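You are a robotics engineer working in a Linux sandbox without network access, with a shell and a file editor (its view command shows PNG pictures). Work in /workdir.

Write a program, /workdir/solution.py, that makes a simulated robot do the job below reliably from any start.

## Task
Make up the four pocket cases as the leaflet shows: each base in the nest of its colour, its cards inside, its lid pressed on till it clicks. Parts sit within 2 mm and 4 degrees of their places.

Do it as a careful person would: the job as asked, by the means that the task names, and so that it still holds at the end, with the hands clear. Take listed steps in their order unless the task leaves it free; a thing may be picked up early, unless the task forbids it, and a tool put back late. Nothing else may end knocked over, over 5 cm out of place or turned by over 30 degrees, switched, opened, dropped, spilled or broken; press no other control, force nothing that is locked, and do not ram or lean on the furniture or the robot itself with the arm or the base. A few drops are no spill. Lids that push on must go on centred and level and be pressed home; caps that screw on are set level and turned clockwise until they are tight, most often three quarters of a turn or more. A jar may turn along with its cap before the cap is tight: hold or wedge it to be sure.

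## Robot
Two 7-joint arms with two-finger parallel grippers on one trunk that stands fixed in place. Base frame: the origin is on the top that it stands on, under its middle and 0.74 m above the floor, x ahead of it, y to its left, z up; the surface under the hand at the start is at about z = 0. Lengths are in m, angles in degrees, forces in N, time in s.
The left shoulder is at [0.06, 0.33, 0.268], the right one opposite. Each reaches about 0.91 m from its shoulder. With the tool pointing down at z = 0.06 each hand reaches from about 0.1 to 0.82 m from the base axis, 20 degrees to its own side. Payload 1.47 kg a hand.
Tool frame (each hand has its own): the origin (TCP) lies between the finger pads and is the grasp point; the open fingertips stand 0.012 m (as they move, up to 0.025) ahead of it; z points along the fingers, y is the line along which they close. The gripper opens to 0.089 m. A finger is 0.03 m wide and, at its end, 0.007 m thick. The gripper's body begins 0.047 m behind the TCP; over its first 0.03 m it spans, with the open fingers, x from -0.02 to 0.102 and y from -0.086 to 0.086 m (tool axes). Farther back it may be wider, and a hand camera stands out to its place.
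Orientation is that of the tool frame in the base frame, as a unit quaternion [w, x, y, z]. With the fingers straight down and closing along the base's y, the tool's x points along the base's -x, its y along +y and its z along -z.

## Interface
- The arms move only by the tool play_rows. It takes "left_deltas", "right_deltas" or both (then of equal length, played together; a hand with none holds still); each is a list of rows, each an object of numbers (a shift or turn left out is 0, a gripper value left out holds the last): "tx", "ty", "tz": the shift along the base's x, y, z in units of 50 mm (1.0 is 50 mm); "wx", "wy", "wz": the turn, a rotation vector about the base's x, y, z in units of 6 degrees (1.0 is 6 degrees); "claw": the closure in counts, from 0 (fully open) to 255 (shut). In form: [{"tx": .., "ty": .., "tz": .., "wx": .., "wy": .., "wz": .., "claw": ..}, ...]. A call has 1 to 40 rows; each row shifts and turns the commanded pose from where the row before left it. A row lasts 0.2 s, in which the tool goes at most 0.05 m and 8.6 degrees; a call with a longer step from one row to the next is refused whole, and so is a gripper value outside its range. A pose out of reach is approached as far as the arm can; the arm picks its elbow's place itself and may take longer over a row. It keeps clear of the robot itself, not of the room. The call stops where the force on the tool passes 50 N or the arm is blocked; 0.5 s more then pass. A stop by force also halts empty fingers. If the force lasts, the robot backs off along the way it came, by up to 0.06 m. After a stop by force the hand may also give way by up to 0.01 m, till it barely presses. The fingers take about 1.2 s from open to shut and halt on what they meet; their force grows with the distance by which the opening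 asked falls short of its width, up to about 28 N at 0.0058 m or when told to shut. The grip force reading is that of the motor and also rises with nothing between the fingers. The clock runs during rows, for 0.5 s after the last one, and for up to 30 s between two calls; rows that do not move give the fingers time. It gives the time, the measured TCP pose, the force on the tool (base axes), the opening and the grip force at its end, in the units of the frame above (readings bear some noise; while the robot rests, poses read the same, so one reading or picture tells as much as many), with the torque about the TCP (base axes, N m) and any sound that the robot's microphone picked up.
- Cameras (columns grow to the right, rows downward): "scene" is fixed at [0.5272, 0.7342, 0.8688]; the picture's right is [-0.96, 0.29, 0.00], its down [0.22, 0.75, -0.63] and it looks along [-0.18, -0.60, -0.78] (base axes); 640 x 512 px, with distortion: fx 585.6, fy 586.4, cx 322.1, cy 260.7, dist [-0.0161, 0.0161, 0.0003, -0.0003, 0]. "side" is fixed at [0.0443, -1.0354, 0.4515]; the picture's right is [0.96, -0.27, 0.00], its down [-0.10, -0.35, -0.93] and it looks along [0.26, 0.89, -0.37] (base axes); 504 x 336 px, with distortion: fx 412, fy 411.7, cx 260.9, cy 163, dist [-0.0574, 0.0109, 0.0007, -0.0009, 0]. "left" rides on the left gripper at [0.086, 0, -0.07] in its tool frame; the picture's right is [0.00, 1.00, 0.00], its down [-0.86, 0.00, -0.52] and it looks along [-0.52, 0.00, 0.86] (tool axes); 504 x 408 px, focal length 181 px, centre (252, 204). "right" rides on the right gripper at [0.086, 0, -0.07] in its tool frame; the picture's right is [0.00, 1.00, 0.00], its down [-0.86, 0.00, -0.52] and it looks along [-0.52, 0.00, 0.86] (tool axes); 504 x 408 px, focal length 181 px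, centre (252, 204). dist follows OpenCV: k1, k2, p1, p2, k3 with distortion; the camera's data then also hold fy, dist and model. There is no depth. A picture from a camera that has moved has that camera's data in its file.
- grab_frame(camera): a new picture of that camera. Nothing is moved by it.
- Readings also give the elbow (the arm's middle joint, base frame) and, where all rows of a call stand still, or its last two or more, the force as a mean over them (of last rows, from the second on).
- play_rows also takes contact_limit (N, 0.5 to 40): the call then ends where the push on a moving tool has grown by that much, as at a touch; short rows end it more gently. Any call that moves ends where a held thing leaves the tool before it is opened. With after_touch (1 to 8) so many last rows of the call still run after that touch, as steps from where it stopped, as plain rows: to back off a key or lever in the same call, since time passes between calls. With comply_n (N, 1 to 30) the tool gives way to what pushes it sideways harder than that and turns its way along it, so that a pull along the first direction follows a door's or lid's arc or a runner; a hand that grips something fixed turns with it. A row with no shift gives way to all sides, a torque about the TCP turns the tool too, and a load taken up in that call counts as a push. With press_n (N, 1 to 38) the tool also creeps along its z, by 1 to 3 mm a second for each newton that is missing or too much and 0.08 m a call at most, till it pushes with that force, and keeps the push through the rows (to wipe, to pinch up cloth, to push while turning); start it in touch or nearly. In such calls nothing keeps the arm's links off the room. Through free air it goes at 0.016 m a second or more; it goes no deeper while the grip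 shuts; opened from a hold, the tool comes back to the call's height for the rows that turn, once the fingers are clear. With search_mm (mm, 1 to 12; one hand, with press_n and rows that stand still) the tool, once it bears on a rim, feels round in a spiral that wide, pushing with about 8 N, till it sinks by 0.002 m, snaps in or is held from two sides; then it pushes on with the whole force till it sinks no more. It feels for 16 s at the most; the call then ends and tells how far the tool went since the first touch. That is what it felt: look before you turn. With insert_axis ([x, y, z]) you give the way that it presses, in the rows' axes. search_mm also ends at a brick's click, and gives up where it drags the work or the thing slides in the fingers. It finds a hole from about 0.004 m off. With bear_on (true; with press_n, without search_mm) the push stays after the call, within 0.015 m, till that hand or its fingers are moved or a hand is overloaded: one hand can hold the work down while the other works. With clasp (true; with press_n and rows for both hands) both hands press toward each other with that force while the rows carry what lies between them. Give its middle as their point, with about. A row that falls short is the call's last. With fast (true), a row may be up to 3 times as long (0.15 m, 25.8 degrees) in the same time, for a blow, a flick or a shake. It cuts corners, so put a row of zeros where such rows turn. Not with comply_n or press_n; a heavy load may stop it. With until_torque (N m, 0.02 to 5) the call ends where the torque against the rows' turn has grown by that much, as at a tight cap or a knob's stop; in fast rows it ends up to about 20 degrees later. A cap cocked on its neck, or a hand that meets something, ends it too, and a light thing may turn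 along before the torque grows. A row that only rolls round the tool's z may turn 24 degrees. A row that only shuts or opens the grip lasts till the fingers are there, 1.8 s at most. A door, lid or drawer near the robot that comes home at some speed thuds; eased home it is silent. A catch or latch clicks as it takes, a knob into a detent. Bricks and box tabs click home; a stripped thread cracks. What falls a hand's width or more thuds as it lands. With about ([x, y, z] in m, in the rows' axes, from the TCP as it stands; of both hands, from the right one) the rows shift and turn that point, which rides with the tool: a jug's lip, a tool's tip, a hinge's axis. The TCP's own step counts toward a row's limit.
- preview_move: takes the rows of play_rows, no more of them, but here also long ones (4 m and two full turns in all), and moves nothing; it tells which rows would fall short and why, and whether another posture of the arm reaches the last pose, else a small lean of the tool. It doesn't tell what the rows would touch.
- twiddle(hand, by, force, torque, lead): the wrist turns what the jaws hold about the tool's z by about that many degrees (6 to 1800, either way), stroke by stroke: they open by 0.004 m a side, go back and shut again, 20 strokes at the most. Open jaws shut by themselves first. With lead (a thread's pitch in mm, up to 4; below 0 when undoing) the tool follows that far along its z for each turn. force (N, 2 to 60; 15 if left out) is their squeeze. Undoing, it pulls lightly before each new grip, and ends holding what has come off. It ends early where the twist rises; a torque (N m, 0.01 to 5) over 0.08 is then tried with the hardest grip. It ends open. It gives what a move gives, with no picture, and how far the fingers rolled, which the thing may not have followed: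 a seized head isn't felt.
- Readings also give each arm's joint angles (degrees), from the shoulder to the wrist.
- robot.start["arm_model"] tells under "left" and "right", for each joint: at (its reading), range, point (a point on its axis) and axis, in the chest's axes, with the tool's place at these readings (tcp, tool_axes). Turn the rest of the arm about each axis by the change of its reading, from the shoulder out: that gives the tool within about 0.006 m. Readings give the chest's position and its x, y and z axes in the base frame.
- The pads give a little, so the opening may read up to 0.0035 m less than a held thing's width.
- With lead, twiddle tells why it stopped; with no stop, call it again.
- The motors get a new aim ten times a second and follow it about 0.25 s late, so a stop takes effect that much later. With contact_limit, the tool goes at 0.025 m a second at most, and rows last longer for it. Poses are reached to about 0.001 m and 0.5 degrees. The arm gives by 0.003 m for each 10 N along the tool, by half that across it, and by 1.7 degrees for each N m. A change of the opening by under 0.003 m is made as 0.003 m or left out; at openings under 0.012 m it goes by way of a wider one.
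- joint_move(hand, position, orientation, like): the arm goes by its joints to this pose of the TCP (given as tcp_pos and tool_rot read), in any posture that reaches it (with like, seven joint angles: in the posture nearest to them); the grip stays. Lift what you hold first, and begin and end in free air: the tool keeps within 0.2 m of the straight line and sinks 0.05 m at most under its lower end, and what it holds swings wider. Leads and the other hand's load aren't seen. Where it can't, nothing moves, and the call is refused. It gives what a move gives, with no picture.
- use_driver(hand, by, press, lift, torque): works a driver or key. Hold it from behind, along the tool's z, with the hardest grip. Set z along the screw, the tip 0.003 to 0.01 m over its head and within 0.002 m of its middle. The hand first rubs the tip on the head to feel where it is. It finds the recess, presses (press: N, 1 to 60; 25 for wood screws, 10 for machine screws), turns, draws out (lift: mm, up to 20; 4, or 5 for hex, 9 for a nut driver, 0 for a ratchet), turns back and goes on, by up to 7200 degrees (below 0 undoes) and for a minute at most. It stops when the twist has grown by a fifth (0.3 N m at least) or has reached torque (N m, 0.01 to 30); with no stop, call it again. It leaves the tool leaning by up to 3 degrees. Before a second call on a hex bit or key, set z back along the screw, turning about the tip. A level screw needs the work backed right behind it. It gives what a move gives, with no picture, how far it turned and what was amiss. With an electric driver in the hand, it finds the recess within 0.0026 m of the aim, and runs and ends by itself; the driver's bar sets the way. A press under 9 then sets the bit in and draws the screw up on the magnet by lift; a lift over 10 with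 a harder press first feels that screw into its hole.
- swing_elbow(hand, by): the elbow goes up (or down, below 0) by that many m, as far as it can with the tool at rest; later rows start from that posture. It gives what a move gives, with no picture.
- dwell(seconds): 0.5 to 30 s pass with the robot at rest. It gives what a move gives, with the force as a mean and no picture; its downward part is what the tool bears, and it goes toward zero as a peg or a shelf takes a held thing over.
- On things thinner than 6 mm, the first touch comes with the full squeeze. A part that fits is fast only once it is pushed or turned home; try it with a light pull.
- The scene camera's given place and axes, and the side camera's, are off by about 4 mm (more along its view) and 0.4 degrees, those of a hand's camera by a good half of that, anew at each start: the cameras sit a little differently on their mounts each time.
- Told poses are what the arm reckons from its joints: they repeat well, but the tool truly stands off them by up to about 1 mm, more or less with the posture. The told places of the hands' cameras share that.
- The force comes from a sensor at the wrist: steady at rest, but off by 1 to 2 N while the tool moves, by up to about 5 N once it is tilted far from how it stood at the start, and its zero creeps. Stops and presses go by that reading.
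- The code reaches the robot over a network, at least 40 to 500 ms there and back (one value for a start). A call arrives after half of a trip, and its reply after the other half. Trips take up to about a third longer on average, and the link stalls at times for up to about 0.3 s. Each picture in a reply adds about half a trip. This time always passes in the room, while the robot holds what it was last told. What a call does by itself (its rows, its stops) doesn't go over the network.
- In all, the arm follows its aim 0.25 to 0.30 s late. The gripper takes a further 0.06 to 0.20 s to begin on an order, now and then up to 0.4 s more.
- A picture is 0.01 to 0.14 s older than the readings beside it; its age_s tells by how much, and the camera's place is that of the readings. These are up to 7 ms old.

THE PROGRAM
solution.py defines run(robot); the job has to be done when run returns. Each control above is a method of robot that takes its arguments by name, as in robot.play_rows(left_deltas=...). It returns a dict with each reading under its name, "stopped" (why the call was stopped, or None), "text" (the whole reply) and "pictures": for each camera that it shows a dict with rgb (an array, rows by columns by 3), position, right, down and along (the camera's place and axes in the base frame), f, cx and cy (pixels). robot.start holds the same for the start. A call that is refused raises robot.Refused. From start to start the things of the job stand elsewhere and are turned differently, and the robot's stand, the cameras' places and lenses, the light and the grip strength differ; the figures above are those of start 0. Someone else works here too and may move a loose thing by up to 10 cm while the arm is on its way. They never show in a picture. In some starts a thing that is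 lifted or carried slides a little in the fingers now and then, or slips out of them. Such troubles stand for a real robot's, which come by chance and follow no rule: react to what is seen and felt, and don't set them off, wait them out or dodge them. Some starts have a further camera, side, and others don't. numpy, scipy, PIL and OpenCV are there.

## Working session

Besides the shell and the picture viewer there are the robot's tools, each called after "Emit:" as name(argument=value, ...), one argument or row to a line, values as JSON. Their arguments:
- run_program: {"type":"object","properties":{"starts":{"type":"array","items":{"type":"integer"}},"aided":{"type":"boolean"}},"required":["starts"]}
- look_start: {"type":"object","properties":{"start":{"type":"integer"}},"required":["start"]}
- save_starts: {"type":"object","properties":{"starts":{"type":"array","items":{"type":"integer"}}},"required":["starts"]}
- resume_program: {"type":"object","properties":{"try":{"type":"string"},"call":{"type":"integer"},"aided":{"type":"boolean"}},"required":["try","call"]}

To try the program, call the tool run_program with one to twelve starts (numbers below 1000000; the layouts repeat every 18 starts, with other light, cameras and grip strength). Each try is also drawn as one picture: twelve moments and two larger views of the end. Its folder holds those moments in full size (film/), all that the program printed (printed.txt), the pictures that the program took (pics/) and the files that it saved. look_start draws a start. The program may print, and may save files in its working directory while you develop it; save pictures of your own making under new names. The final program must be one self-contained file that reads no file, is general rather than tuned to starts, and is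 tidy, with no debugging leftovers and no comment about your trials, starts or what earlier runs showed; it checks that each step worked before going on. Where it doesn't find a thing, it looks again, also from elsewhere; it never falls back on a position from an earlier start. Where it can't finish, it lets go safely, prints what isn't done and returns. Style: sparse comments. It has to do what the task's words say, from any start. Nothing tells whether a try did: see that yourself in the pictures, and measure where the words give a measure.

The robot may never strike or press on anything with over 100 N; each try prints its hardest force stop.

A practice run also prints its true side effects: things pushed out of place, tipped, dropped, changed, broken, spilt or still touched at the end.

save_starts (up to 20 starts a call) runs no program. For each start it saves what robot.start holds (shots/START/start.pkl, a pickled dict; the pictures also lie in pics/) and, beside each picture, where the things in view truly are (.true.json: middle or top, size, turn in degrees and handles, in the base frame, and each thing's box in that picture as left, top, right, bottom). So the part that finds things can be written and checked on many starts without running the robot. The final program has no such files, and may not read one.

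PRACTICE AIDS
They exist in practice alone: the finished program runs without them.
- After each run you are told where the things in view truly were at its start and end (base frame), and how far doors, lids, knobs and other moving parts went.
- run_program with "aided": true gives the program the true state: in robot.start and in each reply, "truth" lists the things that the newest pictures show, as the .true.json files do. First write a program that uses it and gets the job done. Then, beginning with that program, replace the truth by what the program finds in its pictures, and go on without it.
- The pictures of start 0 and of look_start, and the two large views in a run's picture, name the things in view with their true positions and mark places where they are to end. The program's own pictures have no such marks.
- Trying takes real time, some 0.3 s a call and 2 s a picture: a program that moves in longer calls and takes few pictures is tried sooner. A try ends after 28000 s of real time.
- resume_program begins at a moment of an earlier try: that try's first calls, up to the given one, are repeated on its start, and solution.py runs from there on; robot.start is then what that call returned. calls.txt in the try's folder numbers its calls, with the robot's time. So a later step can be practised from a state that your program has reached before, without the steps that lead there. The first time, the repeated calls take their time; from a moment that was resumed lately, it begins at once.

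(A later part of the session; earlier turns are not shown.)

```bash
cd /workdir; ls; wc -l src/*.py; cat build.py; cat src/a_head.py src/b_vision.py
```

```text
__pycache__
a.png
b.png
build.py
dev.py
dims.py
ed.py
exp.py
fit0.py
fitjig.py
fitparts.py
fs.py
fs2.py
gr.py
lay.py
lg.py
lib0.py
m0.png
m1.png
m2.png
main.py
mock.py
mont.py
pics
pv.py
pv2.py
rp.py
runs
shots
show.py
slim.py
solution.py
src
st.py
st2.py
start0
t1.py
t10.py
t2.py
t3.py
t4.py
t5.py
t6.py
t7.py
t8.py
t9.py
tc.py
th.py
th2.py
th3.py
th4.py
th5.py
tp.py
tr.py
ts.py
ts2.py
util.py
worlds.pkl
x1.py
x2.py
  122 src/a_head.py
  420 src/b_vision.py
  268 src/c_arm.py
  147 src/d_bench.py
  589 src/e_job.py
   32 src/z_dev.py
 1578 total
import sys,glob,re
def build(debug):
    s=''.join(open(f).read()+('\n' if i else '\n') for i,f in enumerate(sorted(glob.glob('/workdir/src/[a-y]_*.py')))).rstrip()+'\n'
    if debug: return s+open('/workdir/src/z_dev.py').read()
    return ''.join(l for l in s.splitlines(True) if not l.rstrip().endswith('#D'))
if __name__=='__main__': open('/workdir/solution.py','w').write(build(len(sys.argv)<2 or sys.argv[1]!='final'))
"""Makes up four pocket cases: bases into their nests, card packs into the bases, lids pressed on."""
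import itertools
from collections import namedtuple

import cv2
import numpy as np
from scipy.ndimage import gaussian_filter1d
from scipy.optimize import least_squares
from scipy.spatial import ConvexHull
from scipy.spatial.transform import Rotation

MM = 0.001
DEG = np.pi / 180

(OTHER, HIDDEN, TABLE, BOARD, BAND, RED, BLUE, GREEN, BLACK, WHITE, YELLOW, PINK, TEAL) = range(13)
COLOUR_NAMES = {RED: "red", BLUE: "blue", GREEN: "green", BLACK: "black",
                WHITE: "white", YELLOW: "yellow", PINK: "pink", TEAL: "teal"}

# The leaflet's order. The jig's x points to the leaflet, as does the banded end of each pack.
CARDS = {RED: WHITE, BLUE: YELLOW, GREEN: PINK, BLACK: TEAL}
NESTS = {RED: (0.062, 0.052), BLUE: (0.062, -0.052), GREEN: (-0.062, 0.052), BLACK: (-0.062, -0.052)}
JIG_SIZE = (0.248, 0.216, 0.014)
NEST_FLOOR = 0.010
DOT_RADIUS = 0.0198
STRIPE_SIZE = (0.080, 0.012)
STRIPE_Y = 0.0951
BAND_X = (0.019, 0.035)
LEAFLET_WIDTH, LEAFLET_SLANT, LEAFLET_LEAN = 0.42, 0.306, 30

# profile: (inset, height) up the side, and likewise the edges that show within the outline on a near
# and a far side; grip: width in the fingers; tip: height of the fingertips above the foot;
# entry and seat: height of the foot where the part meets its place and where it is home; proud: by how much
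# it may stand above that when it has been let down.
Shape = namedtuple("Shape", "name size profile near_edges far_edges grip tip entry seat proud")
BASE = Shape("base", (0.0984, 0.0585, 0.017), ((0.0002, 0), (0.0002, 0.005), (0.0019, 0.0163)),
             ((0.0018, 0.0166), (0.0039, 0.017)), ((0.004, 0.0055),), grip=0.055, tip=0.0075, entry=0.014, seat=0.010, proud=0.0013)
PACK = Shape("card pack", (0.090, 0.050, 0.022), ((0, 0), (0, 0.022)),
             ((0, 0.022),), (), grip=0.050, tip=0.0145, entry=0.027, seat=0.0145, proud=0.0015)
LID = Shape("lid", (0.0983, 0.0584, 0.025), ((0.0003, 0), (0, 0.023), (0.0026, 0.025)),
            ((0.0008, 0.0225),), (), grip=0.059, tip=0.008, entry=0.027, seat=0.015, proud=0.003)

# A hand's frame has its origin at the TCP, z up the wrist and x away from the camera.
HAND_TO_TOOL = np.diag([-1.0, 1.0, -1.0, 1.0])
CAMERA_PLACE = np.array([-0.0858, 0.0, 0.07])
CAMERA_TILT = 31.2
FULL_OPENING = 0.0888
SHOULDERS = {"left": np.array([0.06, 0.33]), "right": np.array([0.06, -0.33])}
SHOULDER_HEIGHT = 0.268
WRIST = 0.247
STRIDE, TURN_STRIDE = 0.045, 8
LOOK_HEIGHT = 0.045


# ---------------------------------------------------------------- geometry

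def frame(x=0.0, y=0.0, z=0.0, yaw=0.0, pitch=0.0, roll=0.0):
    pose = np.eye(4)
    pose[:3, :3] = Rotation.from_euler("ZYX", [yaw, pitch, roll], degrees=True).as_matrix()
    pose[:3, 3] = x, y, z
    return pose


def from_vector(vector):
    """Poses from rows of shift and rotation vector."""
    vector = np.asarray(vector, float)
    pose = np.zeros(vector.shape[:-1] + (4, 4))
    pose[..., :3, :3] = Rotation.from_rotvec(vector[..., 3:]).as_matrix()
    pose[..., :3, 3] = vector[..., :3]
    pose[..., 3, 3] = 1
    return pose


def to_vector(pose):
    return np.r_[pose[:3, 3], Rotation.from_matrix(pose[:3, :3]).as_rotvec()]


def relative(origin, pose):
    return np.linalg.inv(origin) @ pose


def transform(pose, points):
    return points @ np.swapaxes(pose[..., :3, :3], -1, -2) + pose[..., None, :3, 3]


def heading(pose):
    return np.degrees(np.arctan2(-pose[0, 1], pose[1, 1]))


def tilt(pose):
    return np.degrees(np.arccos(np.clip(pose[2, 2], -1, 1)))


def apart(one, other):
    return np.linalg.norm(one[:2, 3] - other[:2, 3])


def wrap(angle, period=360):
    return (angle + period / 2) % period - period / 2


def grid(xs, ys, zs):
    return np.array(list(itertools.product(xs, ys, zs)), float)


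def corners(size):
    return grid((-size[0] / 2, size[0] / 2), (-size[1] / 2, size[1] / 2), (0, size[2]))


def circle(radius, z, count):
    angles = np.linspace(0, 2 * np.pi, count, endpoint=False)
    return np.c_[radius * np.cos(angles), radius * np.sin(angles), np.full(count, z)]


def slack(x, y, z, roll, pitch, yaw):
    """How far a pose may be off along and about its own axes, from mm and degrees."""
    return np.array([x * MM, y * MM, z * MM, roll * DEG, pitch * DEG, yaw * DEG])


def fingertip(opening):
    """How far the fingertips stand ahead of the TCP; the fingers swing on an arc."""
    return np.sqrt(0.055 ** 2 - (0.0355 - (FULL_OPENING - opening) / 2) ** 2) - 0.030


# ---------------------------------------------------------------- pictures

def table_colour(rgb, where, known):
    """The commonest colour among the given pixels, or its present shade if it is known."""
    pixels = rgb[where] + 1
    tints = np.log(pixels[:, ::2] / pixels[:, 1:2])
    if known is None:
        counts, *bins = np.histogram2d(*tints.T, bins=60, range=((0.1, 0.7), (-0.7, -0.1)))
        peak = np.unravel_index(cv2.GaussianBlur(counts, (0, 0), 2).argmax(), counts.shape)
        tint = np.array([bins[0][peak[0]], bins[1][peak[1]]])
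    else:
        tint = np.log(known[::2] / known[1])
    alike = pixels[np.abs(tints - tint).max(axis=1) < 0.09]
    if len(alike) < 1500:
        return known
    colour = np.median(alike, axis=0) if known is None else known
    return colour * np.percentile(alike[:, 1], 60) / colour[1]


def label_colours(rgb):
    """Names each pixel of a picture that has been balanced on the table."""
    hue, saturation, value = cv2.split(cv2.cvtColor(rgb, cv2.COLOR_RGB2HSV))
    hue = (hue + 60) % 360 - 60
    labels = np.full(hue.shape, OTHER, np.uint8)
    labels[(saturation < 0.17) | (value < 36)] = BLACK
    labels[(saturation < 0.17) & (value > 145)] = WHITE
    for label, low, high, least, most, bright in (
            (TABLE, 12, 40, 0.28, 0.70, 36), (BOARD, 30, 65, 0.13, 0.40, 120), (BAND, 29, 41, 0.42, 0.80, 105),
            (RED, -8, 10, 0.33, 1, 24), (PINK, -55, -8, 0.12, 0.65, 70), (YELLOW, 41, 65, 0.45, 1, 60),
            (GREEN, 95, 155, 0.20, 1, 0), (TEAL, 155, 200, 0.20, 1, 50), (BLUE, 205, 250, 0.25, 1, 0)):
        labels[(hue >= low) & (hue < high) & (saturation > least) & (saturation <= most)
               & (value > bright) & (value * saturation > 9)] = label
    return labels


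class View:
    """A hand camera's picture, with the pose it was taken from and its pixels named by colour."""

    def __init__(self, picture, hand, opening, mount, table):
        self.rgb = np.asarray(picture["rgb"], np.float32)
        self.focal = picture["f"]
        self.centre = np.array([picture["cx"], picture["cy"]]) - 0.5
        # The camera's axes are told more finely than the tool's, its place less finely.
        axes = Rotation.from_matrix(np.array([picture[k] for k in ("right", "down", "along")]).T).as_matrix()
        on_hand = frame(*CAMERA_PLACE, pitch=-CAMERA_TILT) @ frame(yaw=90, roll=180)
        self.hand = hand.copy()
        self.hand[:3, :3] = axes @ on_hand[:3, :3].T
        self.told = self.hand @ on_hand
        self.camera = self.told @ from_vector(mount)
        self.blocked = self.finger_mask(opening)
        rows, columns = np.indices(self.blocked.shape)
        spots = self.onto_plane(np.dstack([columns, rows]), 0)
        nearby = (np.abs(spots[..., 0] - 0.33) < 0.35) & (np.abs(spots[..., 1]) < 0.7)
        smooth = cv2.GaussianBlur(self.rgb, (0, 0), 0.8)
        self.table = table_colour(smooth, nearby & ~self.blocked, table)
        shade = np.median(smooth, axis=(0, 1)) + 1 if self.table is None else self.table
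        self.labels = label_colours((smooth * (np.array([100, 75, 57]) / shade)).astype(np.float32))
        self.labels[self.blocked] = HIDDEN
        across, down = (cv2.Sobel(np.sqrt(smooth + 4), cv2.CV_32F, dx, 1 - dx) for dx in (1, 0))
        self.gradients = np.dstack([np.sum(a * b, axis=2) * ~self.blocked
                                    for a, b in ((across, across), (across, down), (down, down))])

    def finger_mask(self, opening):
        mask = np.zeros(self.rgb.shape[:2], bool)
        mask[int(0.8 * len(mask)):] = True
        inner, tip = opening / 2, -fingertip(opening)
        pad = ((inner, tip), (inner + 0.007, tip), (inner, tip + 0.04), (inner + 0.014, tip + 0.04))
        link = ((inner, tip + 0.035), (inner + 0.016, tip + 0.032), (inner + 0.034, tip + 0.05),
                (0.06, 0.075), (0.02, 0.075))
        for side, (outline, half) in itertools.product((-1, 1), ((pad, 0.015), (link, 0.010))):
            points = np.array([(x, side * y, z) for x in (-half, half) for y, z in outline])
            mask |= self.cover(transform(self.hand, points), 3)
        return mask

    def project(self, points):
        local = (points - self.camera[:3, 3]) @ self.camera[:3, :3]
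        return local[..., :2] / np.maximum(local[..., 2:], 0.005) * self.focal + self.centre

    def onto_plane(self, pixels, z):
        flat = (pixels - self.centre) / self.focal
        rays = flat @ self.camera[:3, :2].T + self.camera[:3, 2]
        return self.camera[:3, 3] + rays * (z - self.camera[2, 3]) / np.minimum(rays[..., 2:], -0.01)

    def cover(self, points, margin=0):
        """The pixels within the outline of these points."""
        mask = np.zeros(self.rgb.shape[:2], np.uint8)
        depth = (points - self.camera[:3, 3]) @ self.camera[:3, 2] - 0.01
        ahead, behind = points[depth > 0], points[depth <= 0]
        shares = depth[depth > 0, None] / (depth[depth > 0, None] - depth[depth <= 0])
        cuts = ahead[:, None] + (behind - ahead[:, None]) * shares[..., None]
        if len(ahead):
            pixels = self.project(np.vstack([ahead, cuts.reshape(-1, 3)]))
            cv2.fillConvexPoly(mask, cv2.convexHull(np.round(pixels).astype(np.int32)), 1)
        return cv2.dilate(mask, np.ones((2 * margin + 1,) * 2, np.uint8)) > 0

    def at(self, image, points, outside):
        column, row = np.moveaxis(np.round(self.project(points)).astype(int), -1, 0)
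        inside = (row >= 3) & (row < image.shape[0] - 3) & (column >= 3) & (column < image.shape[1] - 3)
        return np.where(inside, image[row * inside, column * inside], outside)

    def label(self, points):
        return self.at(self.labels, points, HIDDEN)

    def blobs(self, mask, z, smallest, largest):
        """The patches of the mask whose area on the plane at z is within bounds, as points on that plane."""
        mask = cv2.morphologyEx(mask.astype(np.uint8), cv2.MORPH_OPEN, np.ones((2, 2), np.uint8))
        count, patches, stats, _ = cv2.connectedComponentsWithStats(mask, connectivity=4)
        for index in range(1, count):
            if stats[index, cv2.CC_STAT_AREA] >= 25:
                points = self.onto_plane(np.argwhere(patches == index)[:, ::-1], z)
                depth = (points - self.camera[:3, 3]) @ self.camera[:3, 2]
                area = np.sum(depth ** 3) / (self.focal ** 2 * (self.camera[2, 3] - z))
                if smallest < area < largest:
                    yield points

    def normals(self, pose, rows):
        pixels = self.project(transform(pose, rows[:, :3]))
        along = self.project(transform(pose, rows[:, :3] + 1e-5 * rows[:, 3:])) - pixels
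        return along[:, ::-1] * (1, -1) / np.linalg.norm(along, axis=1, keepdims=True)

    def edge_strength(self, points, normals):
        """From 0 to 1, how plainly the picture shows an edge with that normal at each point."""
        gradients = cv2.remap(self.gradients, self.project(points).astype(np.float32), None, cv2.INTER_LINEAR)
        nx, ny = normals.T
        slope = np.sqrt(np.abs(np.sum(gradients * np.c_[nx * nx, 2 * nx * ny, ny * ny], axis=-1)))
        return slope / (slope + 6)

    def edges_across(self, pixels, normals, reach):
        """How far along each normal the strongest nearby edge lies, and whether there is one."""
        steps = np.arange(-reach - 2, reach + 2.01, 0.25)
        lines = pixels[:, None] + normals[:, None] * steps[:, None]
        along = (normals[:, ::-1] * (-1, 1))[:, None]
        profiles = sum(cv2.remap(self.rgb, (lines + k * along).astype(np.float32), None, cv2.INTER_LINEAR)
                       for k in (-1, 0, 1)) / 3
        slope = 4 * np.linalg.norm(gaussian_filter1d(profiles, 2.4, axis=1, order=1), axis=2)
        peaks = (slope >= np.roll(slope, 1, axis=1)) & (slope >= np.roll(slope, -1, axis=1))
        weight = slope * peaks * (np.abs(steps) <= reach) * np.exp(-0.5 * (steps / reach) ** 2)
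        best = np.clip(weight.argmax(axis=1), 2, len(steps) - 3)
        before, peak, after = (slope[np.arange(len(best)), best + k] for k in (-2, 0, 2))
        fraction = np.clip(0.5 * (before - after) / np.minimum(before - 2 * peak + after, -1e-6), -1, 1)
        return steps[best] + 0.5 * fraction, weight.max(axis=1) > 2.5


# ---------------------------------------------------------------- fitting models to pictures

Fit = namedtuple("Fit", "pose information support score", defaults=(0,))


def climb(score, poses, spread, rounds=6, count=250):
    """Random search for the pose of best score, from the given poses on."""
    random = np.random.default_rng(0)
    for step in range(rounds):
        best = poses[np.argsort(-score(poses))[:12]]
        changes = from_vector(random.normal(size=(count, 6)) * spread * 0.7 ** step)
        poses = np.concatenate([best, best[random.integers(len(best), size=count)] @ changes])
    return poses[np.argmax(score(poses))]


def segment(start, end, count):
    """Rows of point and direction along an edge, short of its ends."""
    start, end = np.array(start, float), np.array(end, float)
    points = start + (end - start) * np.linspace(0, 1, count + 2)[1:-1, None]
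    return np.hstack([points, np.tile((end - start) / np.linalg.norm(end - start), (count, 1))])


def rectangle(x, y, length, width, z, counts):
    ring = [(x + a * length / 2, y + b * width / 2, z) for a, b in ((-1, -1), (1, -1), (1, 1), (-1, 1))]
    return [segment(ring[i], ring[(i + 1) % 4], counts[i % 2]) for i in range(4)]


def dot_edges(eye):
    radial = circle(1, 0, 20)
    return np.vstack([np.hstack([radial * DOT_RADIUS + (x, y, NEST_FLOOR), np.cross((0, 0, 1), radial)])
                      for x, y in NESTS.values()])


def jig_edges(eye):
    edges = rectangle(0, 0, *JIG_SIZE, (30, 30))
    for x, y in NESTS.values():
        edges += rectangle(x, np.sign(y) * STRIPE_Y, *STRIPE_SIZE, JIG_SIZE[2], (14, 2))
    return np.vstack([*edges, dot_edges(eye)])


def part_edges(shape, eye):
    """The part's outline as seen from the eye, and the plain edges within it."""
    edges = []
    insets, heights = np.array(shape.profile).T
    for axis, side in itertools.product((0, 1), (-1, 1)):
        beyond = side * eye[axis] - shape.size[axis] / 2
        levels = [shape.profile[np.argmax((-beyond - insets) / np.maximum(eye[2] - heights, MM))]]
        slant = beyond / max(eye[2], MM)
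        levels += shape.near_edges if slant > 0.1 else shape.far_edges if slant < -0.4 else ()
        for inset, height in levels:
            ends = np.full((2, 3), float(height))
            ends[:, axis] = side * (shape.size[axis] / 2 - inset)
            ends[:, 1 - axis] = np.array([-1, 1]) * (shape.size[1 - axis] / 2 - 0.004)
            edges.append(segment(*ends, (24 if axis else 18) // (1 if (inset, height) == levels[0] else 2)))
    if shape is PACK:
        edges += [segment((x, -0.022, PACK.size[2]), (x, 0.022, PACK.size[2]), 12) for x in BAND_X]
    return np.vstack(edges)


def fit_edges(views, pose, edges, spread, reaches=(3, 2, 1.5), covers=(), change=(0, 0, 0, 0, 0, 0)):
    """Refines a pose against the pictures' edges. covers are outlines that stand in front of the thing."""
    masks = [np.any([view.blocked] + [view.cover(points, 3) for points in covers], axis=0) for view in views]
    change = np.array(change, float)
    nudges = from_vector(np.eye(6) * 1e-5)
    for reach in reaches:
        now = pose @ from_vector(change)
        slopes, offsets, seen = [np.zeros((0, 6))], [np.zeros(0)], 0
        for view, mask in zip(views, masks):
            rows = edges(relative(now, view.camera)[:3, 3])
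            rows = rows[~view.at(mask, transform(now, rows[:, :3]), True)]
            if len(rows) < 2:
                continue
            pixels = view.project(transform(now, rows[:, :3]))
            normals = view.normals(now, rows)
            offset, found = view.edges_across(pixels, normals, reach)
            moved = view.project(transform(now @ nudges, rows[:, :3])) - pixels
            slopes.append((np.sum(moved * normals, axis=2).T / 1e-5)[found])
            offsets.append(offset[found])
            seen += len(rows)
        slopes, offsets, step = np.vstack(slopes), np.concatenate(offsets), np.zeros(6)
        for scale in np.geomspace(reach, max(0.35, reach / 5), 6):
            weights = 1 / (1 + ((offsets - slopes @ step) / scale) ** 2)
            information = slopes.T @ (slopes * weights[:, None]) + np.diag(spread ** -2)
            step = np.linalg.solve(information, slopes.T @ (weights * offsets) - change / spread ** 2)
        change += step
    support = np.sum(np.exp(-0.5 * ((offsets - slopes @ step) / 0.5) ** 2)) / max(seen, 30)
    return Fit(pose @ from_vector(change), information, support)


def fit_jig(view, guess):
    """The empty jig's pose from a rough guess; the dots come first, as straight edges can be confused."""
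    rough = [fit_edges([view], guess @ frame(*shift), dot_edges, slack(8, 8, 3, 0.3, 0.3, 3), (10, 7, 4, 2)).pose
             for shift in ((0, 0, 0), *circle(0.008, 0, 4))]
    return max((fit_edges([view], pose, jig_edges, slack(5, 5, 5, 1, 1, 1), (3, 2, 1.5)) for pose in rough),
               key=lambda fit: fit.support)


def colour_match(view, poses, shape, colour):
    """For each pose, the shares of the part's area that do and don't show its colour, and the shares
    of a ring round it that show that colour and that show table or jig."""
    length, width, height = shape.size
    xs, ys = np.linspace(-1, 1, 10) * (length / 2 - 0.003), np.linspace(-1, 1, 5) * (width / 2 - 0.003)
    area = grid(xs, ys, [height])
    if shape is not PACK:
        area = np.vstack([area, grid(xs[::3], ys[::2], [0.002])])
    banded = (shape is PACK) & (area[:, 0] > BAND_X[0]) & (area[:, 0] < BAND_X[1])
    labels = view.label(transform(poses, area))
    right = labels == np.where(banded, BAND, colour)
    wrong = ~right & ~np.isin(labels, (HIDDEN, OTHER, BLACK, WHITE))
    ring = np.vstack(rectangle(0, 0, length + 0.008, width + 0.008, 0, (9, 6)))
    eyes = np.einsum("nij,ni->nj", poses[:, :3, :3], view.camera[:3, 3] - poses[:, :3, 3])
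    faces_away = np.sum((eyes[:, None] - ring[:, :3]) * np.cross(ring[:, 3:], (0, 0, 1)), axis=2) < 0
    around = view.label(transform(poses, ring[:, :3] + faces_away[..., None] * (0, 0, height)))
    return (right.mean(axis=1), wrong.mean(axis=1), np.mean(around == colour, axis=1),
            np.isin(around, (TABLE, BOARD)).mean(axis=1))


def colour_score(views, poses, shape, colour):
    matches = (colour_match(view, poses, shape, colour) for view in views)
    return sum(right - wrong - spill for right, wrong, spill, _ in matches) / len(views)


def fit_part(views, pose, shape, colour, spread, effort=300):
    """Searches round the pose for the best match of edges and colour, and refines it."""
    rows = [part_edges(shape, relative(pose, view.camera)[:3, 3]) for view in views]
    normals = [view.normals(pose, edges) for view, edges in zip(views, rows)]

    def score(poses):
        strength = np.mean([view.edge_strength(transform(poses, edges[:, :3]), across).mean(axis=1)
                            for view, edges, across in zip(views, rows, normals)], axis=0)
        return strength + 0.3 * colour_score(views, poses, shape, colour)

    changes = np.random.default_rng(0).normal(size=(4 * effort, 6)) * spread
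    changes *= np.linspace(0, 1, len(changes))[:, None] ** 0.5
    best = climb(score, pose @ from_vector(changes), 0.3 * spread, 5, effort)
    fit = fit_edges(views, pose, lambda eye: part_edges(shape, eye), spread, (1.5, 1.25, 1),
                    change=to_vector(relative(pose, best)))
    return fit._replace(score=score(fit.pose[None])[0])


def shows(view, pose, shape, colour):
    right, wrong, spill, ground = (share[0] for share in colour_match(view, pose[None], shape, colour))
    return right > 0.5 and wrong < 0.25 and spill < 0.3 and ground > 0.25


def poses_over(points, z, count=400):
    """Level poses of any heading, spread over the points."""
    random = np.random.default_rng(0)
    vectors = np.zeros((count, 6))
    vectors[:, :2] = points[random.integers(len(points), size=count), :2]
    vectors[:, 2] = z
    vectors[:, 5] = random.uniform(-np.pi, np.pi, count)
    return from_vector(vectors)


def shapes_of(colour):
    return (BASE, LID) if colour in NESTS else (PACK,)


def find_parts(view, colour, ignored):
    """Parts of this colour that lie flat on the table, each as a fit for every shape it may have."""
    shapes = shapes_of(colour)
    area = shapes[0].size[0] * shapes[0].size[1]
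    mask = (view.labels == colour) & ~ignored
    found = []
    for points in view.blobs(mask, 0.015, 0.25 * area, 6 * area):
        for _ in range(2):
            if len(points) < 25 or min(np.linalg.norm(points[0, :2] - s) for s in SHOULDERS.values()) > 0.9:
                break
            pose = climb(lambda poses: colour_score([view], poses, shapes[-1], colour),
                         poses_over(points, 0), slack(8, 8, 0, 0, 0, 14))
            if not shows(view, pose, shapes[-1], colour):
                break
            found.append({shape: fit_part([view], pose, shape, colour, slack(5, 4, 0.3, 0.03, 0.03, 3), 120)
                          for shape in shapes})
            rest = points[~view.at(view.cover(transform(pose, corners(shapes[-1].size)), 3), points, True)]
            points = rest if len(rest) > 0.2 * len(points) else []
    return found


def find_stray(views, spots, shape, colour):
    """The pose of a part at one of these spots that may lie askew, from views of several sides."""
    def score(poses):
        return colour_score(views, poses, shape, colour)

    def refine(pose):
        return fit_part(views, pose, shape, colour, slack(3, 3, 4, 6, 5, 4), 200)

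    spots = spots[np.mean([view.label(spots) == colour for view in views], axis=0) > 0.5]
    if len(spots) < 5:
        return None
    guesses = poses_over(spots, np.linspace(0, 0.035, 1500), 1500)
    guesses, fits = guesses[np.argsort(-score(guesses))], []
    while len(guesses) and len(fits) < 3:
        alike = (np.linalg.norm(guesses[:, :2, 3] - guesses[0, :2, 3], axis=1) < 0.03) & (
            np.abs(guesses[:, :3, 0] @ guesses[0, :3, 0]) > 0.8)
        fits.append(refine(climb(score, guesses[alike], slack(7, 7, 6, 10, 8, 10), 8)))
        guesses = guesses[~alike]
    for y, pitch, roll in ((5, 0, 12), (-5, 0, 12), (5, 0, -12), (-5, 0, -12), (0, 8, 0), (0, -8, 0), (0, 0, 0)):
        fits.append(refine(max(fits, key=lambda fit: fit.score).pose @ frame(0, y * MM, 0, 0, pitch, roll)))
    best = max(fits, key=lambda fit: fit.score)
    say("  stray", brief(best.pose), "score %.2f sup %.2f" % (best.score, best.support))  #D
    return best.pose if best.score > 0.62 and tilt(best.pose) < 50 else None


def find_jig(views):
    """The jig's pose, from pairs of its coloured dots or stripes."""
    marks, wanted = [], []
    for colour, (x, y) in NESTS.items():
        stripe = grid(x + np.linspace(-0.034, 0.034, 6), [np.sign(y) * STRIPE_Y], [JIG_SIZE[2]])
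        dot = grid((x - 0.011, x + 0.011), (y - 0.011, y + 0.011), [NEST_FLOOR])
        marks += [stripe, dot]
        wanted += [colour] * (len(stripe) + len(dot))
    marks += [grid((-0.118, 0, 0.118), np.linspace(-0.09, 0.09, 5), [JIG_SIZE[2]])]
    marks, wanted = np.vstack(marks), np.array(wanted + [BOARD] * 15)

    def score(view, poses):
        labels = view.label(transform(poses, marks))
        return np.mean(np.where(labels == wanted, 1, -0.5 * (labels != HIDDEN)), axis=1)

    found = []
    for view in views:
        spots = [(colour, points[:, :2].mean(axis=0)) for colour in NESTS
                 for points in view.blobs(view.labels == colour, 0.012, 0.0005, 0.002)]
        guesses = []
        for ((first, p), (second, q)), on_stripes in itertools.product(itertools.combinations(spots, 2), (0, 1)):
            a, b = (np.array(NESTS[c]) * (1, STRIPE_Y / 0.052 if on_stripes else 1) for c in (first, second))
            if first != second and abs(np.linalg.norm(q - p) - np.linalg.norm(b - a)) < 0.012:
                yaw = np.degrees(np.arctan2(*(q - p)[::-1]) - np.arctan2(*(b - a)[::-1]))
                guesses.append(frame(*(p + q) / 2, yaw=yaw) @ frame(*-(a + b) / 2))
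        if guesses:
            pose = climb(lambda poses: score(view, poses), np.array(guesses), slack(4, 4, 0, 0, 0, 2), 4, 100)
            found.append((score(view, pose[None])[0], view, pose))
    best, view, pose = max(found, key=lambda entry: entry[0], default=(0, None, None))
    if best < 0.4:
        return None
    return fit_edges([view], pose, jig_edges, slack(9, 9, 0.01, 0.001, 0.001, 3), (4, 3, 2)).pose


def find_leaflet(views, jig):
    """The middle of the leaflet's lower edge, with x pointing away from the jig."""
    half = LEAFLET_WIDTH / 2
    face = frame(pitch=LEAFLET_LEAN)
    along, up = np.linspace(-half, half, 22)[1:-1], np.linspace(0.01, 0.1, 8)
    margin = transform(face, np.vstack([grid([0], along, [0.005, 0.011]), grid([0], (0.006 - half, half - 0.006), up)]))
    beyond = np.vstack([grid([-0.007], along, [0]), transform(face, grid([0], (-half - 0.01, half + 0.01), up))])

    def score(poses):
        total = 0
        for view in views:
            inner, outer = view.label(transform(poses, margin)), view.label(transform(poses, beyond))
            total += np.mean((inner == WHITE) + 0.7 * (inner == BLACK) - (inner == TABLE), axis=1)
            total += np.mean((outer == TABLE) * 1.0 - (outer == WHITE) - 0.7 * (outer == BLACK), axis=1)
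        return total

    guesses = grid(np.arange(0.13, 0.4, 0.008), np.arange(-0.3, 0.31, 0.04), np.arange(-24, 25, 4) * DEG)
    poses = jig @ from_vector(np.insert(guesses, [2, 2, 2], 0, axis=1))
    pose = climb(score, poses, slack(4, 15, 0, 0, 0, 2))
    return pose if score(pose[None])[0] > 1 else None


def calibrate(sightings, jig, mount):
    """The jig's pose and the camera's offset on its mount that best explain one hand's views of the jig."""
    scatter = np.diag(slack(0.4, 0.4, 0.4, 0.06, 0.06, 0.06) ** 2)
    weights = [np.linalg.cholesky(np.linalg.inv(np.linalg.inv(information) + scatter)).T
               for _, _, information in sightings]

    def errors(x):
        place = frame(x[0], x[1], yaw=x[2] / DEG)
        misses = [weight @ to_vector(relative(place, told @ from_vector(x[3:]) @ seen))
                  for weight, (told, seen, _) in zip(weights, sightings)]
        return np.concatenate(misses + [x[3:] / slack(3, 3, 3, 0.4, 0.4, 0.4)])

    x = least_squares(errors, np.r_[jig[:2, 3], heading(jig) * DEG, mount], x_scale=MM, loss="soft_l1", f_scale=2).x
    return frame(x[0], x[1], yaw=x[2] / DEG), x[3:]
```

```bash
cd /workdir; cat src/c_arm.py src/d_bench.py
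```

```text
# ---------------------------------------------------------------- arms

class Trouble(Exception):
    """A step didn't work, and may be tried again."""


class FellShort(Trouble):
    """An arm couldn't get to a pose."""


class NotFound(Trouble):
    """A thing isn't to be seen anywhere."""


class Jammed(Trouble):
    """A part won't go into its place."""


Box = namedtuple("Box", "pose size radius", defaults=(0,))
Load = namedtuple("Load", "shape colour pose width origin support", defaults=(0, None, 0))

ROBOT_BOXES = [Box(frame(*shoulder), (0, 0, height), radius) for shoulder in SHOULDERS.values()
               for height, radius in ((0.33, 0.048), (0.012, 0.064))]
ROBOT_BOXES += [Box(frame(), (0, 0, 0.05), 0.048), Box(frame(-0.03), (0.17, 0.05, 0.12), 0.008),
                Box(frame(-0.1), (0.16, 0, 0.6), 0.025)]


def clearance(points, boxes):
    """The least gap between the points and the boxes, which reach down to the table and have round corners."""
    least = np.full(points.shape[:-2], np.inf)
    for pose, size, radius in boxes:
        local = transform(np.linalg.inv(pose), points)
        beyond = np.abs(local[..., :2]) - np.array(size[:2]) / 2
        beside = np.linalg.norm(np.maximum(beyond, 0), axis=-1) + np.minimum(beyond.max(axis=-1), 0) - radius
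        least = np.minimum(least, np.maximum(beside, local[..., 2] - size[2]).min(axis=-1))
    return least


def hand_points(opening):
    """Points on the surface of fingers, gripper, camera and wrist."""
    inner, tip = opening / 2, -fingertip(opening)
    fingers = [grid(np.linspace(-0.015, 0.015, 4), (-inner - out, inner + out), [tip + up])
               for out, up in ((0, 0), (0.007, 0), (0.011, 0.015), (0.017, 0.035), (0.034, 0.05))]
    wrist = [circle(0.05, z, 10) for z in (0.15, 0.2, 0.25)]
    body = [grid((-0.03, 0.03), np.linspace(-0.07, 0.07, 5), (0.047, 0.1)),
            grid((-0.015, 0.015), (-0.086, 0.086), (0.047, 0.075)),
            grid((-0.07, -0.105), (-0.02, 0.02), (0.055, 0.095)), grid([0.062], (-0.02, 0.02), (0.07, 0.12))]
    return np.vstack(fingers + wrist + body)


def part_points(shape):
    outline = np.vstack(rectangle(0, 0, *shape.size[:2], 0, (5, 3)))[:, :3]
    return np.vstack([outline, corners(shape.size)])


def raised(pose, height):
    return frame(z=height) @ pose


def steps_between(poses):
    """The shifts and turns that lead from each pose to the next, in the base's axes."""
    turns = Rotation.from_matrix(poses[1:, :3, :3] @ np.swapaxes(poses[:-1, :3, :3], 1, 2))
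    return np.diff(poses[:, :3, 3], axis=0), turns.as_rotvec(degrees=True)


def effort(shifts, turns, stride=STRIDE):
    """How many rows each step needs."""
    return np.maximum(np.linalg.norm(shifts, axis=1) / stride, np.linalg.norm(turns, axis=1) / TURN_STRIDE)


def as_row(shift, turn):
    return dict(zip(("tx", "ty", "tz", "wx", "wy", "wz"), np.r_[shift / 0.05, turn / 6].tolist()))


def claw(opening):
    return int(np.clip(round(255 * (1 - opening / FULL_OPENING)), 0, 255))


class Arm:
    """One arm with its gripper and camera. A stance gives a pose as seen from the shoulder: the wrist's
    bearing and distance, the TCP's height, and the hand's twist from that bearing, pitch and roll."""

    def __init__(self, robot, side):
        self.robot, self.side, self.shoulder = robot, side, SHOULDERS[side]
        self.outward = np.sign(self.shoulder[1])
        self.mount, self.table, self.jig, self.sightings = np.zeros(6), None, None, []
        self.load, self.clicks = None, 0
        self.read(robot.start)
        self.aim = self.pose

    def read(self, reply):
        self.pose = frame(*reply[f"{self.side}_tcp_pos"])
        self.pose[:3, :3] = Rotation.from_quat(np.roll(reply[f"{self.side}_tool_rot"], -1)).as_matrix()
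        self.pose = self.pose @ HAND_TO_TOOL
        self.opening = reply[f"{self.side}_opening"]
        self.joints = reply[f"{self.side}_joint angles"]
        self.clicks += "snap" in str(reply.get("heard"))

    def view(self, reply=None):
        reply = reply or self.robot.grab_frame(camera=self.side)
        view = View(reply["pictures"][self.side], self.pose, self.opening, self.mount, self.table)
        self.table = view.table
        return view

    def stance(self, pose):
        wrist = pose[:2, 3] + WRIST * pose[:2, 2] - self.shoulder
        bearing = np.degrees(np.arctan2(wrist[1], wrist[0]))
        yaw, pitch, roll = Rotation.from_matrix(pose[:3, :3]).as_euler("ZYX", degrees=True)
        twist = (yaw - bearing) % 360
        if pose is self.aim:
            by_joint = 180 + self.outward * self.joints[6]
            twist = by_joint + wrap(twist - by_joint)
        return np.array([bearing, np.linalg.norm(wrist), pose[2, 3], twist, pitch, roll])

    def poses(self, stances):
        bearing, distance, z, twist, pitch, roll = np.array(stances, float).T
        poses = np.tile(np.eye(4), (len(z), 1, 1))
        poses[:, :3, :3] = Rotation.from_euler("ZYX", np.c_[bearing + twist, pitch, roll], degrees=True).as_matrix()
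        wrists = self.shoulder + distance[:, None] * np.c_[np.cos(bearing * DEG), np.sin(bearing * DEG)]
        poses[:, :3, 3] = np.c_[wrists - WRIST * poses[:, :2, 2], z]
        return poses

    def across(self, poses):
        """How far the wrist is from the other arm's shoulder."""
        return np.linalg.norm(poses[..., :2, 3] + WRIST * poses[..., :2, 2] - self.shoulder * (1, -1), axis=-1)

    def strain(self, pose, caution=0):
        """How awkward the pose is for this arm; infinite if it is out of reach, or within caution of that."""
        bearing, distance, z, twist = self.stance(pose)[:4]
        reach = np.hypot(distance, z + WRIST * pose[2, 2] - SHOULDER_HEIGHT)
        across = self.across(pose)
        if min(0.69 - reach, distance - 0.182, across - 0.14) < caution or abs(twist - 180) > 166 or abs(bearing) > 135:
            return np.inf
        cramp = (max(0.26 - distance, 0) / 0.03) ** 2 + (max(0.26 - across, 0) / 0.036) ** 2
        return cramp + max(reach - 0.56, 0) * 25 + max(abs(twist - 180) - 145, 0) / 8

    def points(self, opening=None, load=None):
        points, load = hand_points(self.opening if opening is None else opening), load or self.load
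        return np.vstack([points, transform(load.pose, part_points(load.shape))]) if load else points

    def sweep(self, start, end):
        """Poses from one stance to another, a row apart."""
        rough = self.poses(np.linspace(start, end, 13))
        count = int(np.ceil(12 * effort(*steps_between(rough)).max() * 1.02))
        return self.poses(np.linspace(start, end, max(count, 1) + 1)[1:])

    def routes(self, start, goal, points, boxes):
        """Clear ways between two poses that go round the shoulder, the lowest and most direct first."""
        first, last = self.stance(start), self.stance(goal)
        tall = [box for box in boxes if box.size[2] > 0.06]
        margin = min(0.012, clearance(transform(np.array([start, goal]), points), tall).min() - 0.002)
        boxes = [box if box.size[2] > 0.06 else box._replace(pose=raised(box.pose, 0.016 - margin)) for box in boxes]
        nearest = 0.26 if np.abs(first - last)[[0, 3, 4]].max() > 12 else 0
        berth = min(0.19, self.across(start), self.across(goal)) - 0.003
        levels = np.unique(np.maximum((0, 0.075, 0.09, 0.105, 0.14, 0.22, 0.33), min(first[2], last[2])))
        for level, distance in itertools.product(levels, (None, 0.3, 0.22, 0.42)):
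            keys = np.array([first, first, last, last])
            keys[:, 2] = np.maximum(keys[:, 2], level)
            keys[1:3, 1] = distance or np.maximum(keys[1:3, 1], nearest)
            keys = [first, *keys, last]
            legs = [self.sweep(a, b) if np.any(a != b) else np.zeros((0, 4, 4)) for a, b in zip(keys, keys[1:])]
            middle = np.concatenate([self.poses(keys[1:2]), *legs[1:-1]])
            if self.across(middle).min() > berth and clearance(transform(middle, points), boxes).min() >= margin:
                yield np.concatenate([*legs, [goal]])

    def route(self, *wishes):
        return next(self.routes(*wishes), None)

    def allows(self, *paths):
        """Whether the robot says that the arm can follow these paths from where it is."""
        keys = [path[np.unique(np.linspace(0, len(path) - 1, 36 // len(paths)).round().astype(int))] for path in paths]
        rows = [as_row(*step) for step in zip(*steps_between(np.concatenate([[self.aim], *keys])))]
        try:
            text = self.robot.preview_move(**{f"{self.side}_deltas": rows})["text"]
        except self.robot.Refused:
            return False
        if "fall short" in text: say("  preview:", text[:230])  #D
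        return "fall short" not in text

    def play(self, rows, **options):
        try:
            reply = self.robot.play_rows(**{f"{self.side}_deltas": rows}, **options)
        except self.robot.Refused as refusal:
            raise Trouble(f"the {self.side} arm refused a move: {refusal}")
        self.read(reply)
        if reply.get("stopped") or reply.get("heard"): say("   ", self.side, str(reply.get("stopped")).replace(": the force on the tool changed by as much as was asked; the commanded pose now lies on the row's line, as far along as the tool got", " F")[:200], reply.get("heard"), self.pose[:3, 3], reply[self.side + "_ft_force"])  #D
        if self.load and not self.holds():
            self.aim = self.pose
            raise Trouble("it slipped out of the fingers")
        return reply

    def rows_along(self, path, stride=STRIDE):
        shifts, turns = steps_between(np.concatenate([[self.aim], path]))
        counts = np.ceil(effort(shifts, turns, stride) - 1e-4).astype(int)
        return [as_row(shift / count, turn / count) for shift, turn, count in zip(shifts, turns, counts)
                for _ in range(count)]

    def follow(self, path, opening=None):
        """Follows the path. Where the arm can't, it backs off a little."""
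        start, rows = self.aim, self.rows_along(path) + [{}]
        if opening is not None and abs(opening - self.opening) > 0.002:
            rows[0]["claw"] = claw(opening)
        for first in range(0, len(rows), 40):
            reply = self.play(rows[first:first + 40])
            stopped = reply.get("stopped") or "out of reach" in reply["text"] and first + 40 < len(rows)
            if stopped:
                break
        miss = to_vector(relative(path[-1], self.pose))
        if not stopped and np.linalg.norm(miss[:3]) < 0.004 and np.linalg.norm(miss[3:]) < 2 * DEG:
            self.aim = path[-1] @ from_vector(0.3 * miss)
            return
        self.aim = self.pose
        passed = np.argmin(np.linalg.norm((path - self.pose) * (0.2, 0.2, 0.2, 1), axis=(1, 2)))
        self.play(self.rows_along([*path[:passed][::-1], start][:3])[:39] + [{}])
        self.aim = self.pose
        raise FellShort(f"the {self.side} arm didn't get there")

    def straighten(self):
        """Brings the elbow back over the line from shoulder to wrist, as it drifts aside in long moves."""
        try:
            if abs(self.joints[2]) > 22:
                self.read(self.robot.swing_elbow(hand=self.side, by=0.3))
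            if abs(self.joints[2]) > 22:
                bearing, _, _, twist, _, _ = self.stance(self.aim)
                like = np.array(self.joints) * (0, 1, 0, 1, 0, 1, 0)
                like[[0, 6]] = -self.outward * bearing, self.outward * (twist - 180)
                turn = Rotation.from_matrix((self.aim @ HAND_TO_TOOL)[:3, :3]).as_quat()
                self.read(self.robot.joint_move(hand=self.side, position=self.aim[:3, 3].tolist(),
                                                orientation=np.roll(turn, 1).tolist(), like=like.tolist()))
        except self.robot.Refused:
            pass

    def move(self, pose, opening=None):
        self.follow(pose[None], opening)

    def travel(self, goal, boxes, opening=None):
        """Goes to the goal by the first clear route, or failing that by one that the robot allows."""
        for attempt in range(3):
            routes = self.routes(self.aim, goal, self.points(max(self.opening, opening or 0)), boxes)
            path = next((path for path in itertools.islice(routes, max(attempt - 1, 0), 12)
                         if attempt == 0 or self.allows(path)), None)
            if path is None:
                break
            try:
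                self.follow(path, opening)
            except FellShort:
                self.straighten()
                continue
            if not self.load:
                self.straighten()
            return
        raise FellShort(f"there is no way there for the {self.side} arm")

    def lower(self, z, force, stride, by_way_of=()):
        """Goes straight down to z or till it meets that force, and tells whether it did."""
        top = by_way_of[-1] if by_way_of else self.aim
        goal = raised(top, z - top[2, 3])
        rows = self.rows_along([*by_way_of, goal], max(stride, (top[2, 3] - z) / 30))
        touched = bool(self.play(rows + [{}], contact_limit=force).get("stopped"))
        self.aim = raised(goal, self.pose[2, 3] - z) if touched else goal
        return touched

    def set_opening(self, opening):
        self.play([{"claw": claw(opening)}])

    def holds(self):
        return self.load is not None and self.opening > min(self.load.width, self.load.shape.grip) - 0.007

# ---------------------------------------------------------------- what lies where

class Thing:
    """A loose part, as the pictures so far have shown it. A stray doesn't lie flat on the table."""

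    def __init__(self, colour, stray=False):
        self.colour, self.stray, self.weight, self.lid_evidence = colour, stray, 0, 0
        self.fits, self.seen_in = None, None

    def update(self, fits, weight, view):
        if LID in fits:
            self.lid_evidence += weight ** 2 * (fits[LID].score - fits[BASE].score)
        if weight > min(0.5 * self.weight, 1.5):
            for shape in {BASE, LID} & set(self.fits or ()):
                if abs(wrap(heading(fits[shape].pose) - heading(self.fits[shape].pose))) > 90:
                    fits[shape] = fits[shape]._replace(pose=fits[shape].pose @ frame(yaw=180))
            self.fits, self.weight, self.seen_in = fits, weight, view

    @property
    def shape(self):
        return PACK if PACK in self.fits else LID if self.lid_evidence > 0 else BASE

    @property
    def pose(self):
        return self.fits[self.shape].pose

    @property
    def box(self):
        return Box(self.pose, LID.size if self.shape is BASE and not self.stray else self.shape.size)


def box_corners(box):
    return transform(box.pose, (corners(box.size)[:, None] + circle(box.radius, 0, 12)).reshape(-1, 3))


class Bench:
    """The jig with its cases, the leaflet, and the loose parts."""

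    def __init__(self, jig, leaflet):
        self.jig = jig
        self.cases = {colour: [] for colour in NESTS}
        self.lids = {}
        self.things = []
        self.leaflet = [Box(leaflet @ frame(pitch=LEAFLET_LEAN) @ frame(0.03), (0.06, LEAFLET_WIDTH, LEAFLET_SLANT)),
                        Box(leaflet @ frame(0.125), (0.15, LEAFLET_WIDTH, 0.07))]
        self.wall = Box(jig @ frame(relative(jig, leaflet)[0, 3] + 0.23 + 0.25), (0.5, 3, 1))
        self.table_marks = [*SHOULDERS.values(), leaflet[:2, 3]]
        spots = grid(np.arange(-0.06, 0.85, 0.03), np.arange(-0.9, 0.91, 0.03), [0.015])
        self.ground = spots[self.may_hold(spots) & (clearance(spots[:, None], self.fixed()) > 0.02)]
        self.unseen = np.ones(len(self.ground), bool)

    def may_hold(self, points):
        """Whether a loose part can lie there: before the wall, and within an arm's reach."""
        reach = np.min([np.linalg.norm(points[:, :2] - shoulder, axis=1) for shoulder in SHOULDERS.values()], axis=0)
        return (reach < 0.8) & (points[:, 0] > -0.08) & (clearance(points[:, None], [self.wall]) > 0)

    def case_boxes(self):
        return [Box(raised(self.jig @ frame(*NESTS[colour]), case[-1].seat), LID.size[:2] + case[-1].size[2:])
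                for colour, case in self.cases.items() if case]

    def stray_boxes(self):
        return [thing.box for thing in self.things if thing.stray]

    def tall(self):
        return ROBOT_BOXES + [self.wall] + [box._replace(radius=0.008) for box in self.leaflet]

    def fixed(self):
        return self.tall() + self.case_boxes() + [Box(self.jig, JIG_SIZE), Box(self.jig, (0.026, 0.27, 0.008))]

    def in_the_way(self):
        """What a travelling hand keeps clear of: a loose part may have come to lie anywhere."""
        return self.tall() + self.case_boxes() + self.stray_boxes() + [Box(frame(), (4, 4, LID.size[2]))]

    def around(self, thing=None):
        return self.fixed() + [other.box for other in self.things if other is not thing]

    def note(self, shape, colour, pose, stray=False):
        """Records a part whose place is known."""
        thing = Thing(colour, stray)
        thing.update({kind: Fit(pose, None, 1, kind is shape) for kind in shapes_of(colour)}, 10 if stray else 1.5, None)
        self.things.append(thing)

    def forget(self, colour, place):
        self.things = [thing for thing in self.things
                       if thing.colour != colour or np.linalg.norm(thing.pose[:2, 3] - place) > 0.055]

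    def wanted(self, colour):
        """The shapes of this colour that are still to be put in."""
        if colour in NESTS:
            return [shape for shape in shapes_of(colour) if shape not in self.cases[colour]]
        return [PACK for case in NESTS if CARDS[case] == colour and PACK not in self.cases[case]]

    def best(self, colour):
        things = sorted((thing for thing in self.things if thing.colour == colour), key=lambda thing: -thing.weight)
        return things[:len(self.wanted(colour))]

    def find(self, shape, colour):
        things = sorted(self.best(colour), key=lambda thing: thing.lid_evidence)
        if len(things) == len(self.wanted(colour)):
            return things[-1 if shape is LID else 0]
        return next((thing for thing in things if thing.shape is shape), None)

    def all_found(self):
        return all(len(self.best(colour)) == len(self.wanted(colour)) for colour in COLOUR_NAMES)

    def on_table(self, points):
        """Whether each set of points lies between places that are known to be table."""
        hull = ConvexHull(self.table_marks).equations
        return np.all(points[..., :2] @ hull[:, :2].T + hull[:, 2] < 0.02, axis=(-1, -2))

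    def observe(self, view, covers):
        """Takes in what the view shows of the loose parts. covers are outlines of what else is in view."""
        boxes = ROBOT_BOXES + self.leaflet + self.case_boxes() + self.stray_boxes() + [Box(self.jig, JIG_SIZE)]
        ignored = np.any([view.cover(points) for points in [*map(box_corners, boxes), *covers]], axis=0)
        hidden = ignored | view.blocked

        def visible(pose):
            return np.mean(~view.at(hidden, transform(pose, part_points(PACK) + (0, 0, 0.01)), True), axis=-1)

        def distance(points):
            return np.linalg.norm(points - view.camera[:3, 3], axis=-1)

        for colour in filter(self.wanted, COLOUR_NAMES):
            unmatched = [thing for thing in self.things if thing.colour == colour and not thing.stray]
            for fits in find_parts(view, colour, ignored):
                pose, _, support, _ = max(fits.values(), key=lambda fit: fit.score)
                place = pose[None, :3, 3]
                if not self.may_hold(place)[0] or clearance(place, self.fixed()) < 0.012 or support < 0.25:
                    continue
                thing = min(unmatched, key=lambda thing: apart(thing.pose, pose), default=None)
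                if thing is None or apart(thing.pose, pose) > 0.04:
                    thing = Thing(colour)
                    self.things.append(thing)
                else:
                    unmatched.remove(thing)
                thing.update(fits, support * visible(pose) ** 2 / distance(place[0]), view)
                if thing.seen_in is view and thing.weight > 1.5:
                    self.table_marks.append(pose[:2, 3])
            for thing in unmatched:
                if visible(thing.pose) > 0.6 and distance(thing.pose[:3, 3]) < 0.45 and (
                        distance(thing.pose[:3, 3]) < 0.25
                        or colour_match(view, thing.pose[None], thing.shape, colour)[0][0] < 0.2):
                    self.things.remove(thing)
        self.things = [thing for thing in self.things if thing in self.best(thing.colour) or thing.seen_in is view]
        spots = from_vector(np.c_[self.ground * (1, 1, 0), np.zeros((len(self.ground), 3))])
        self.unseen &= (visible(spots) < 0.9) | (distance(self.ground) > 0.55)
```

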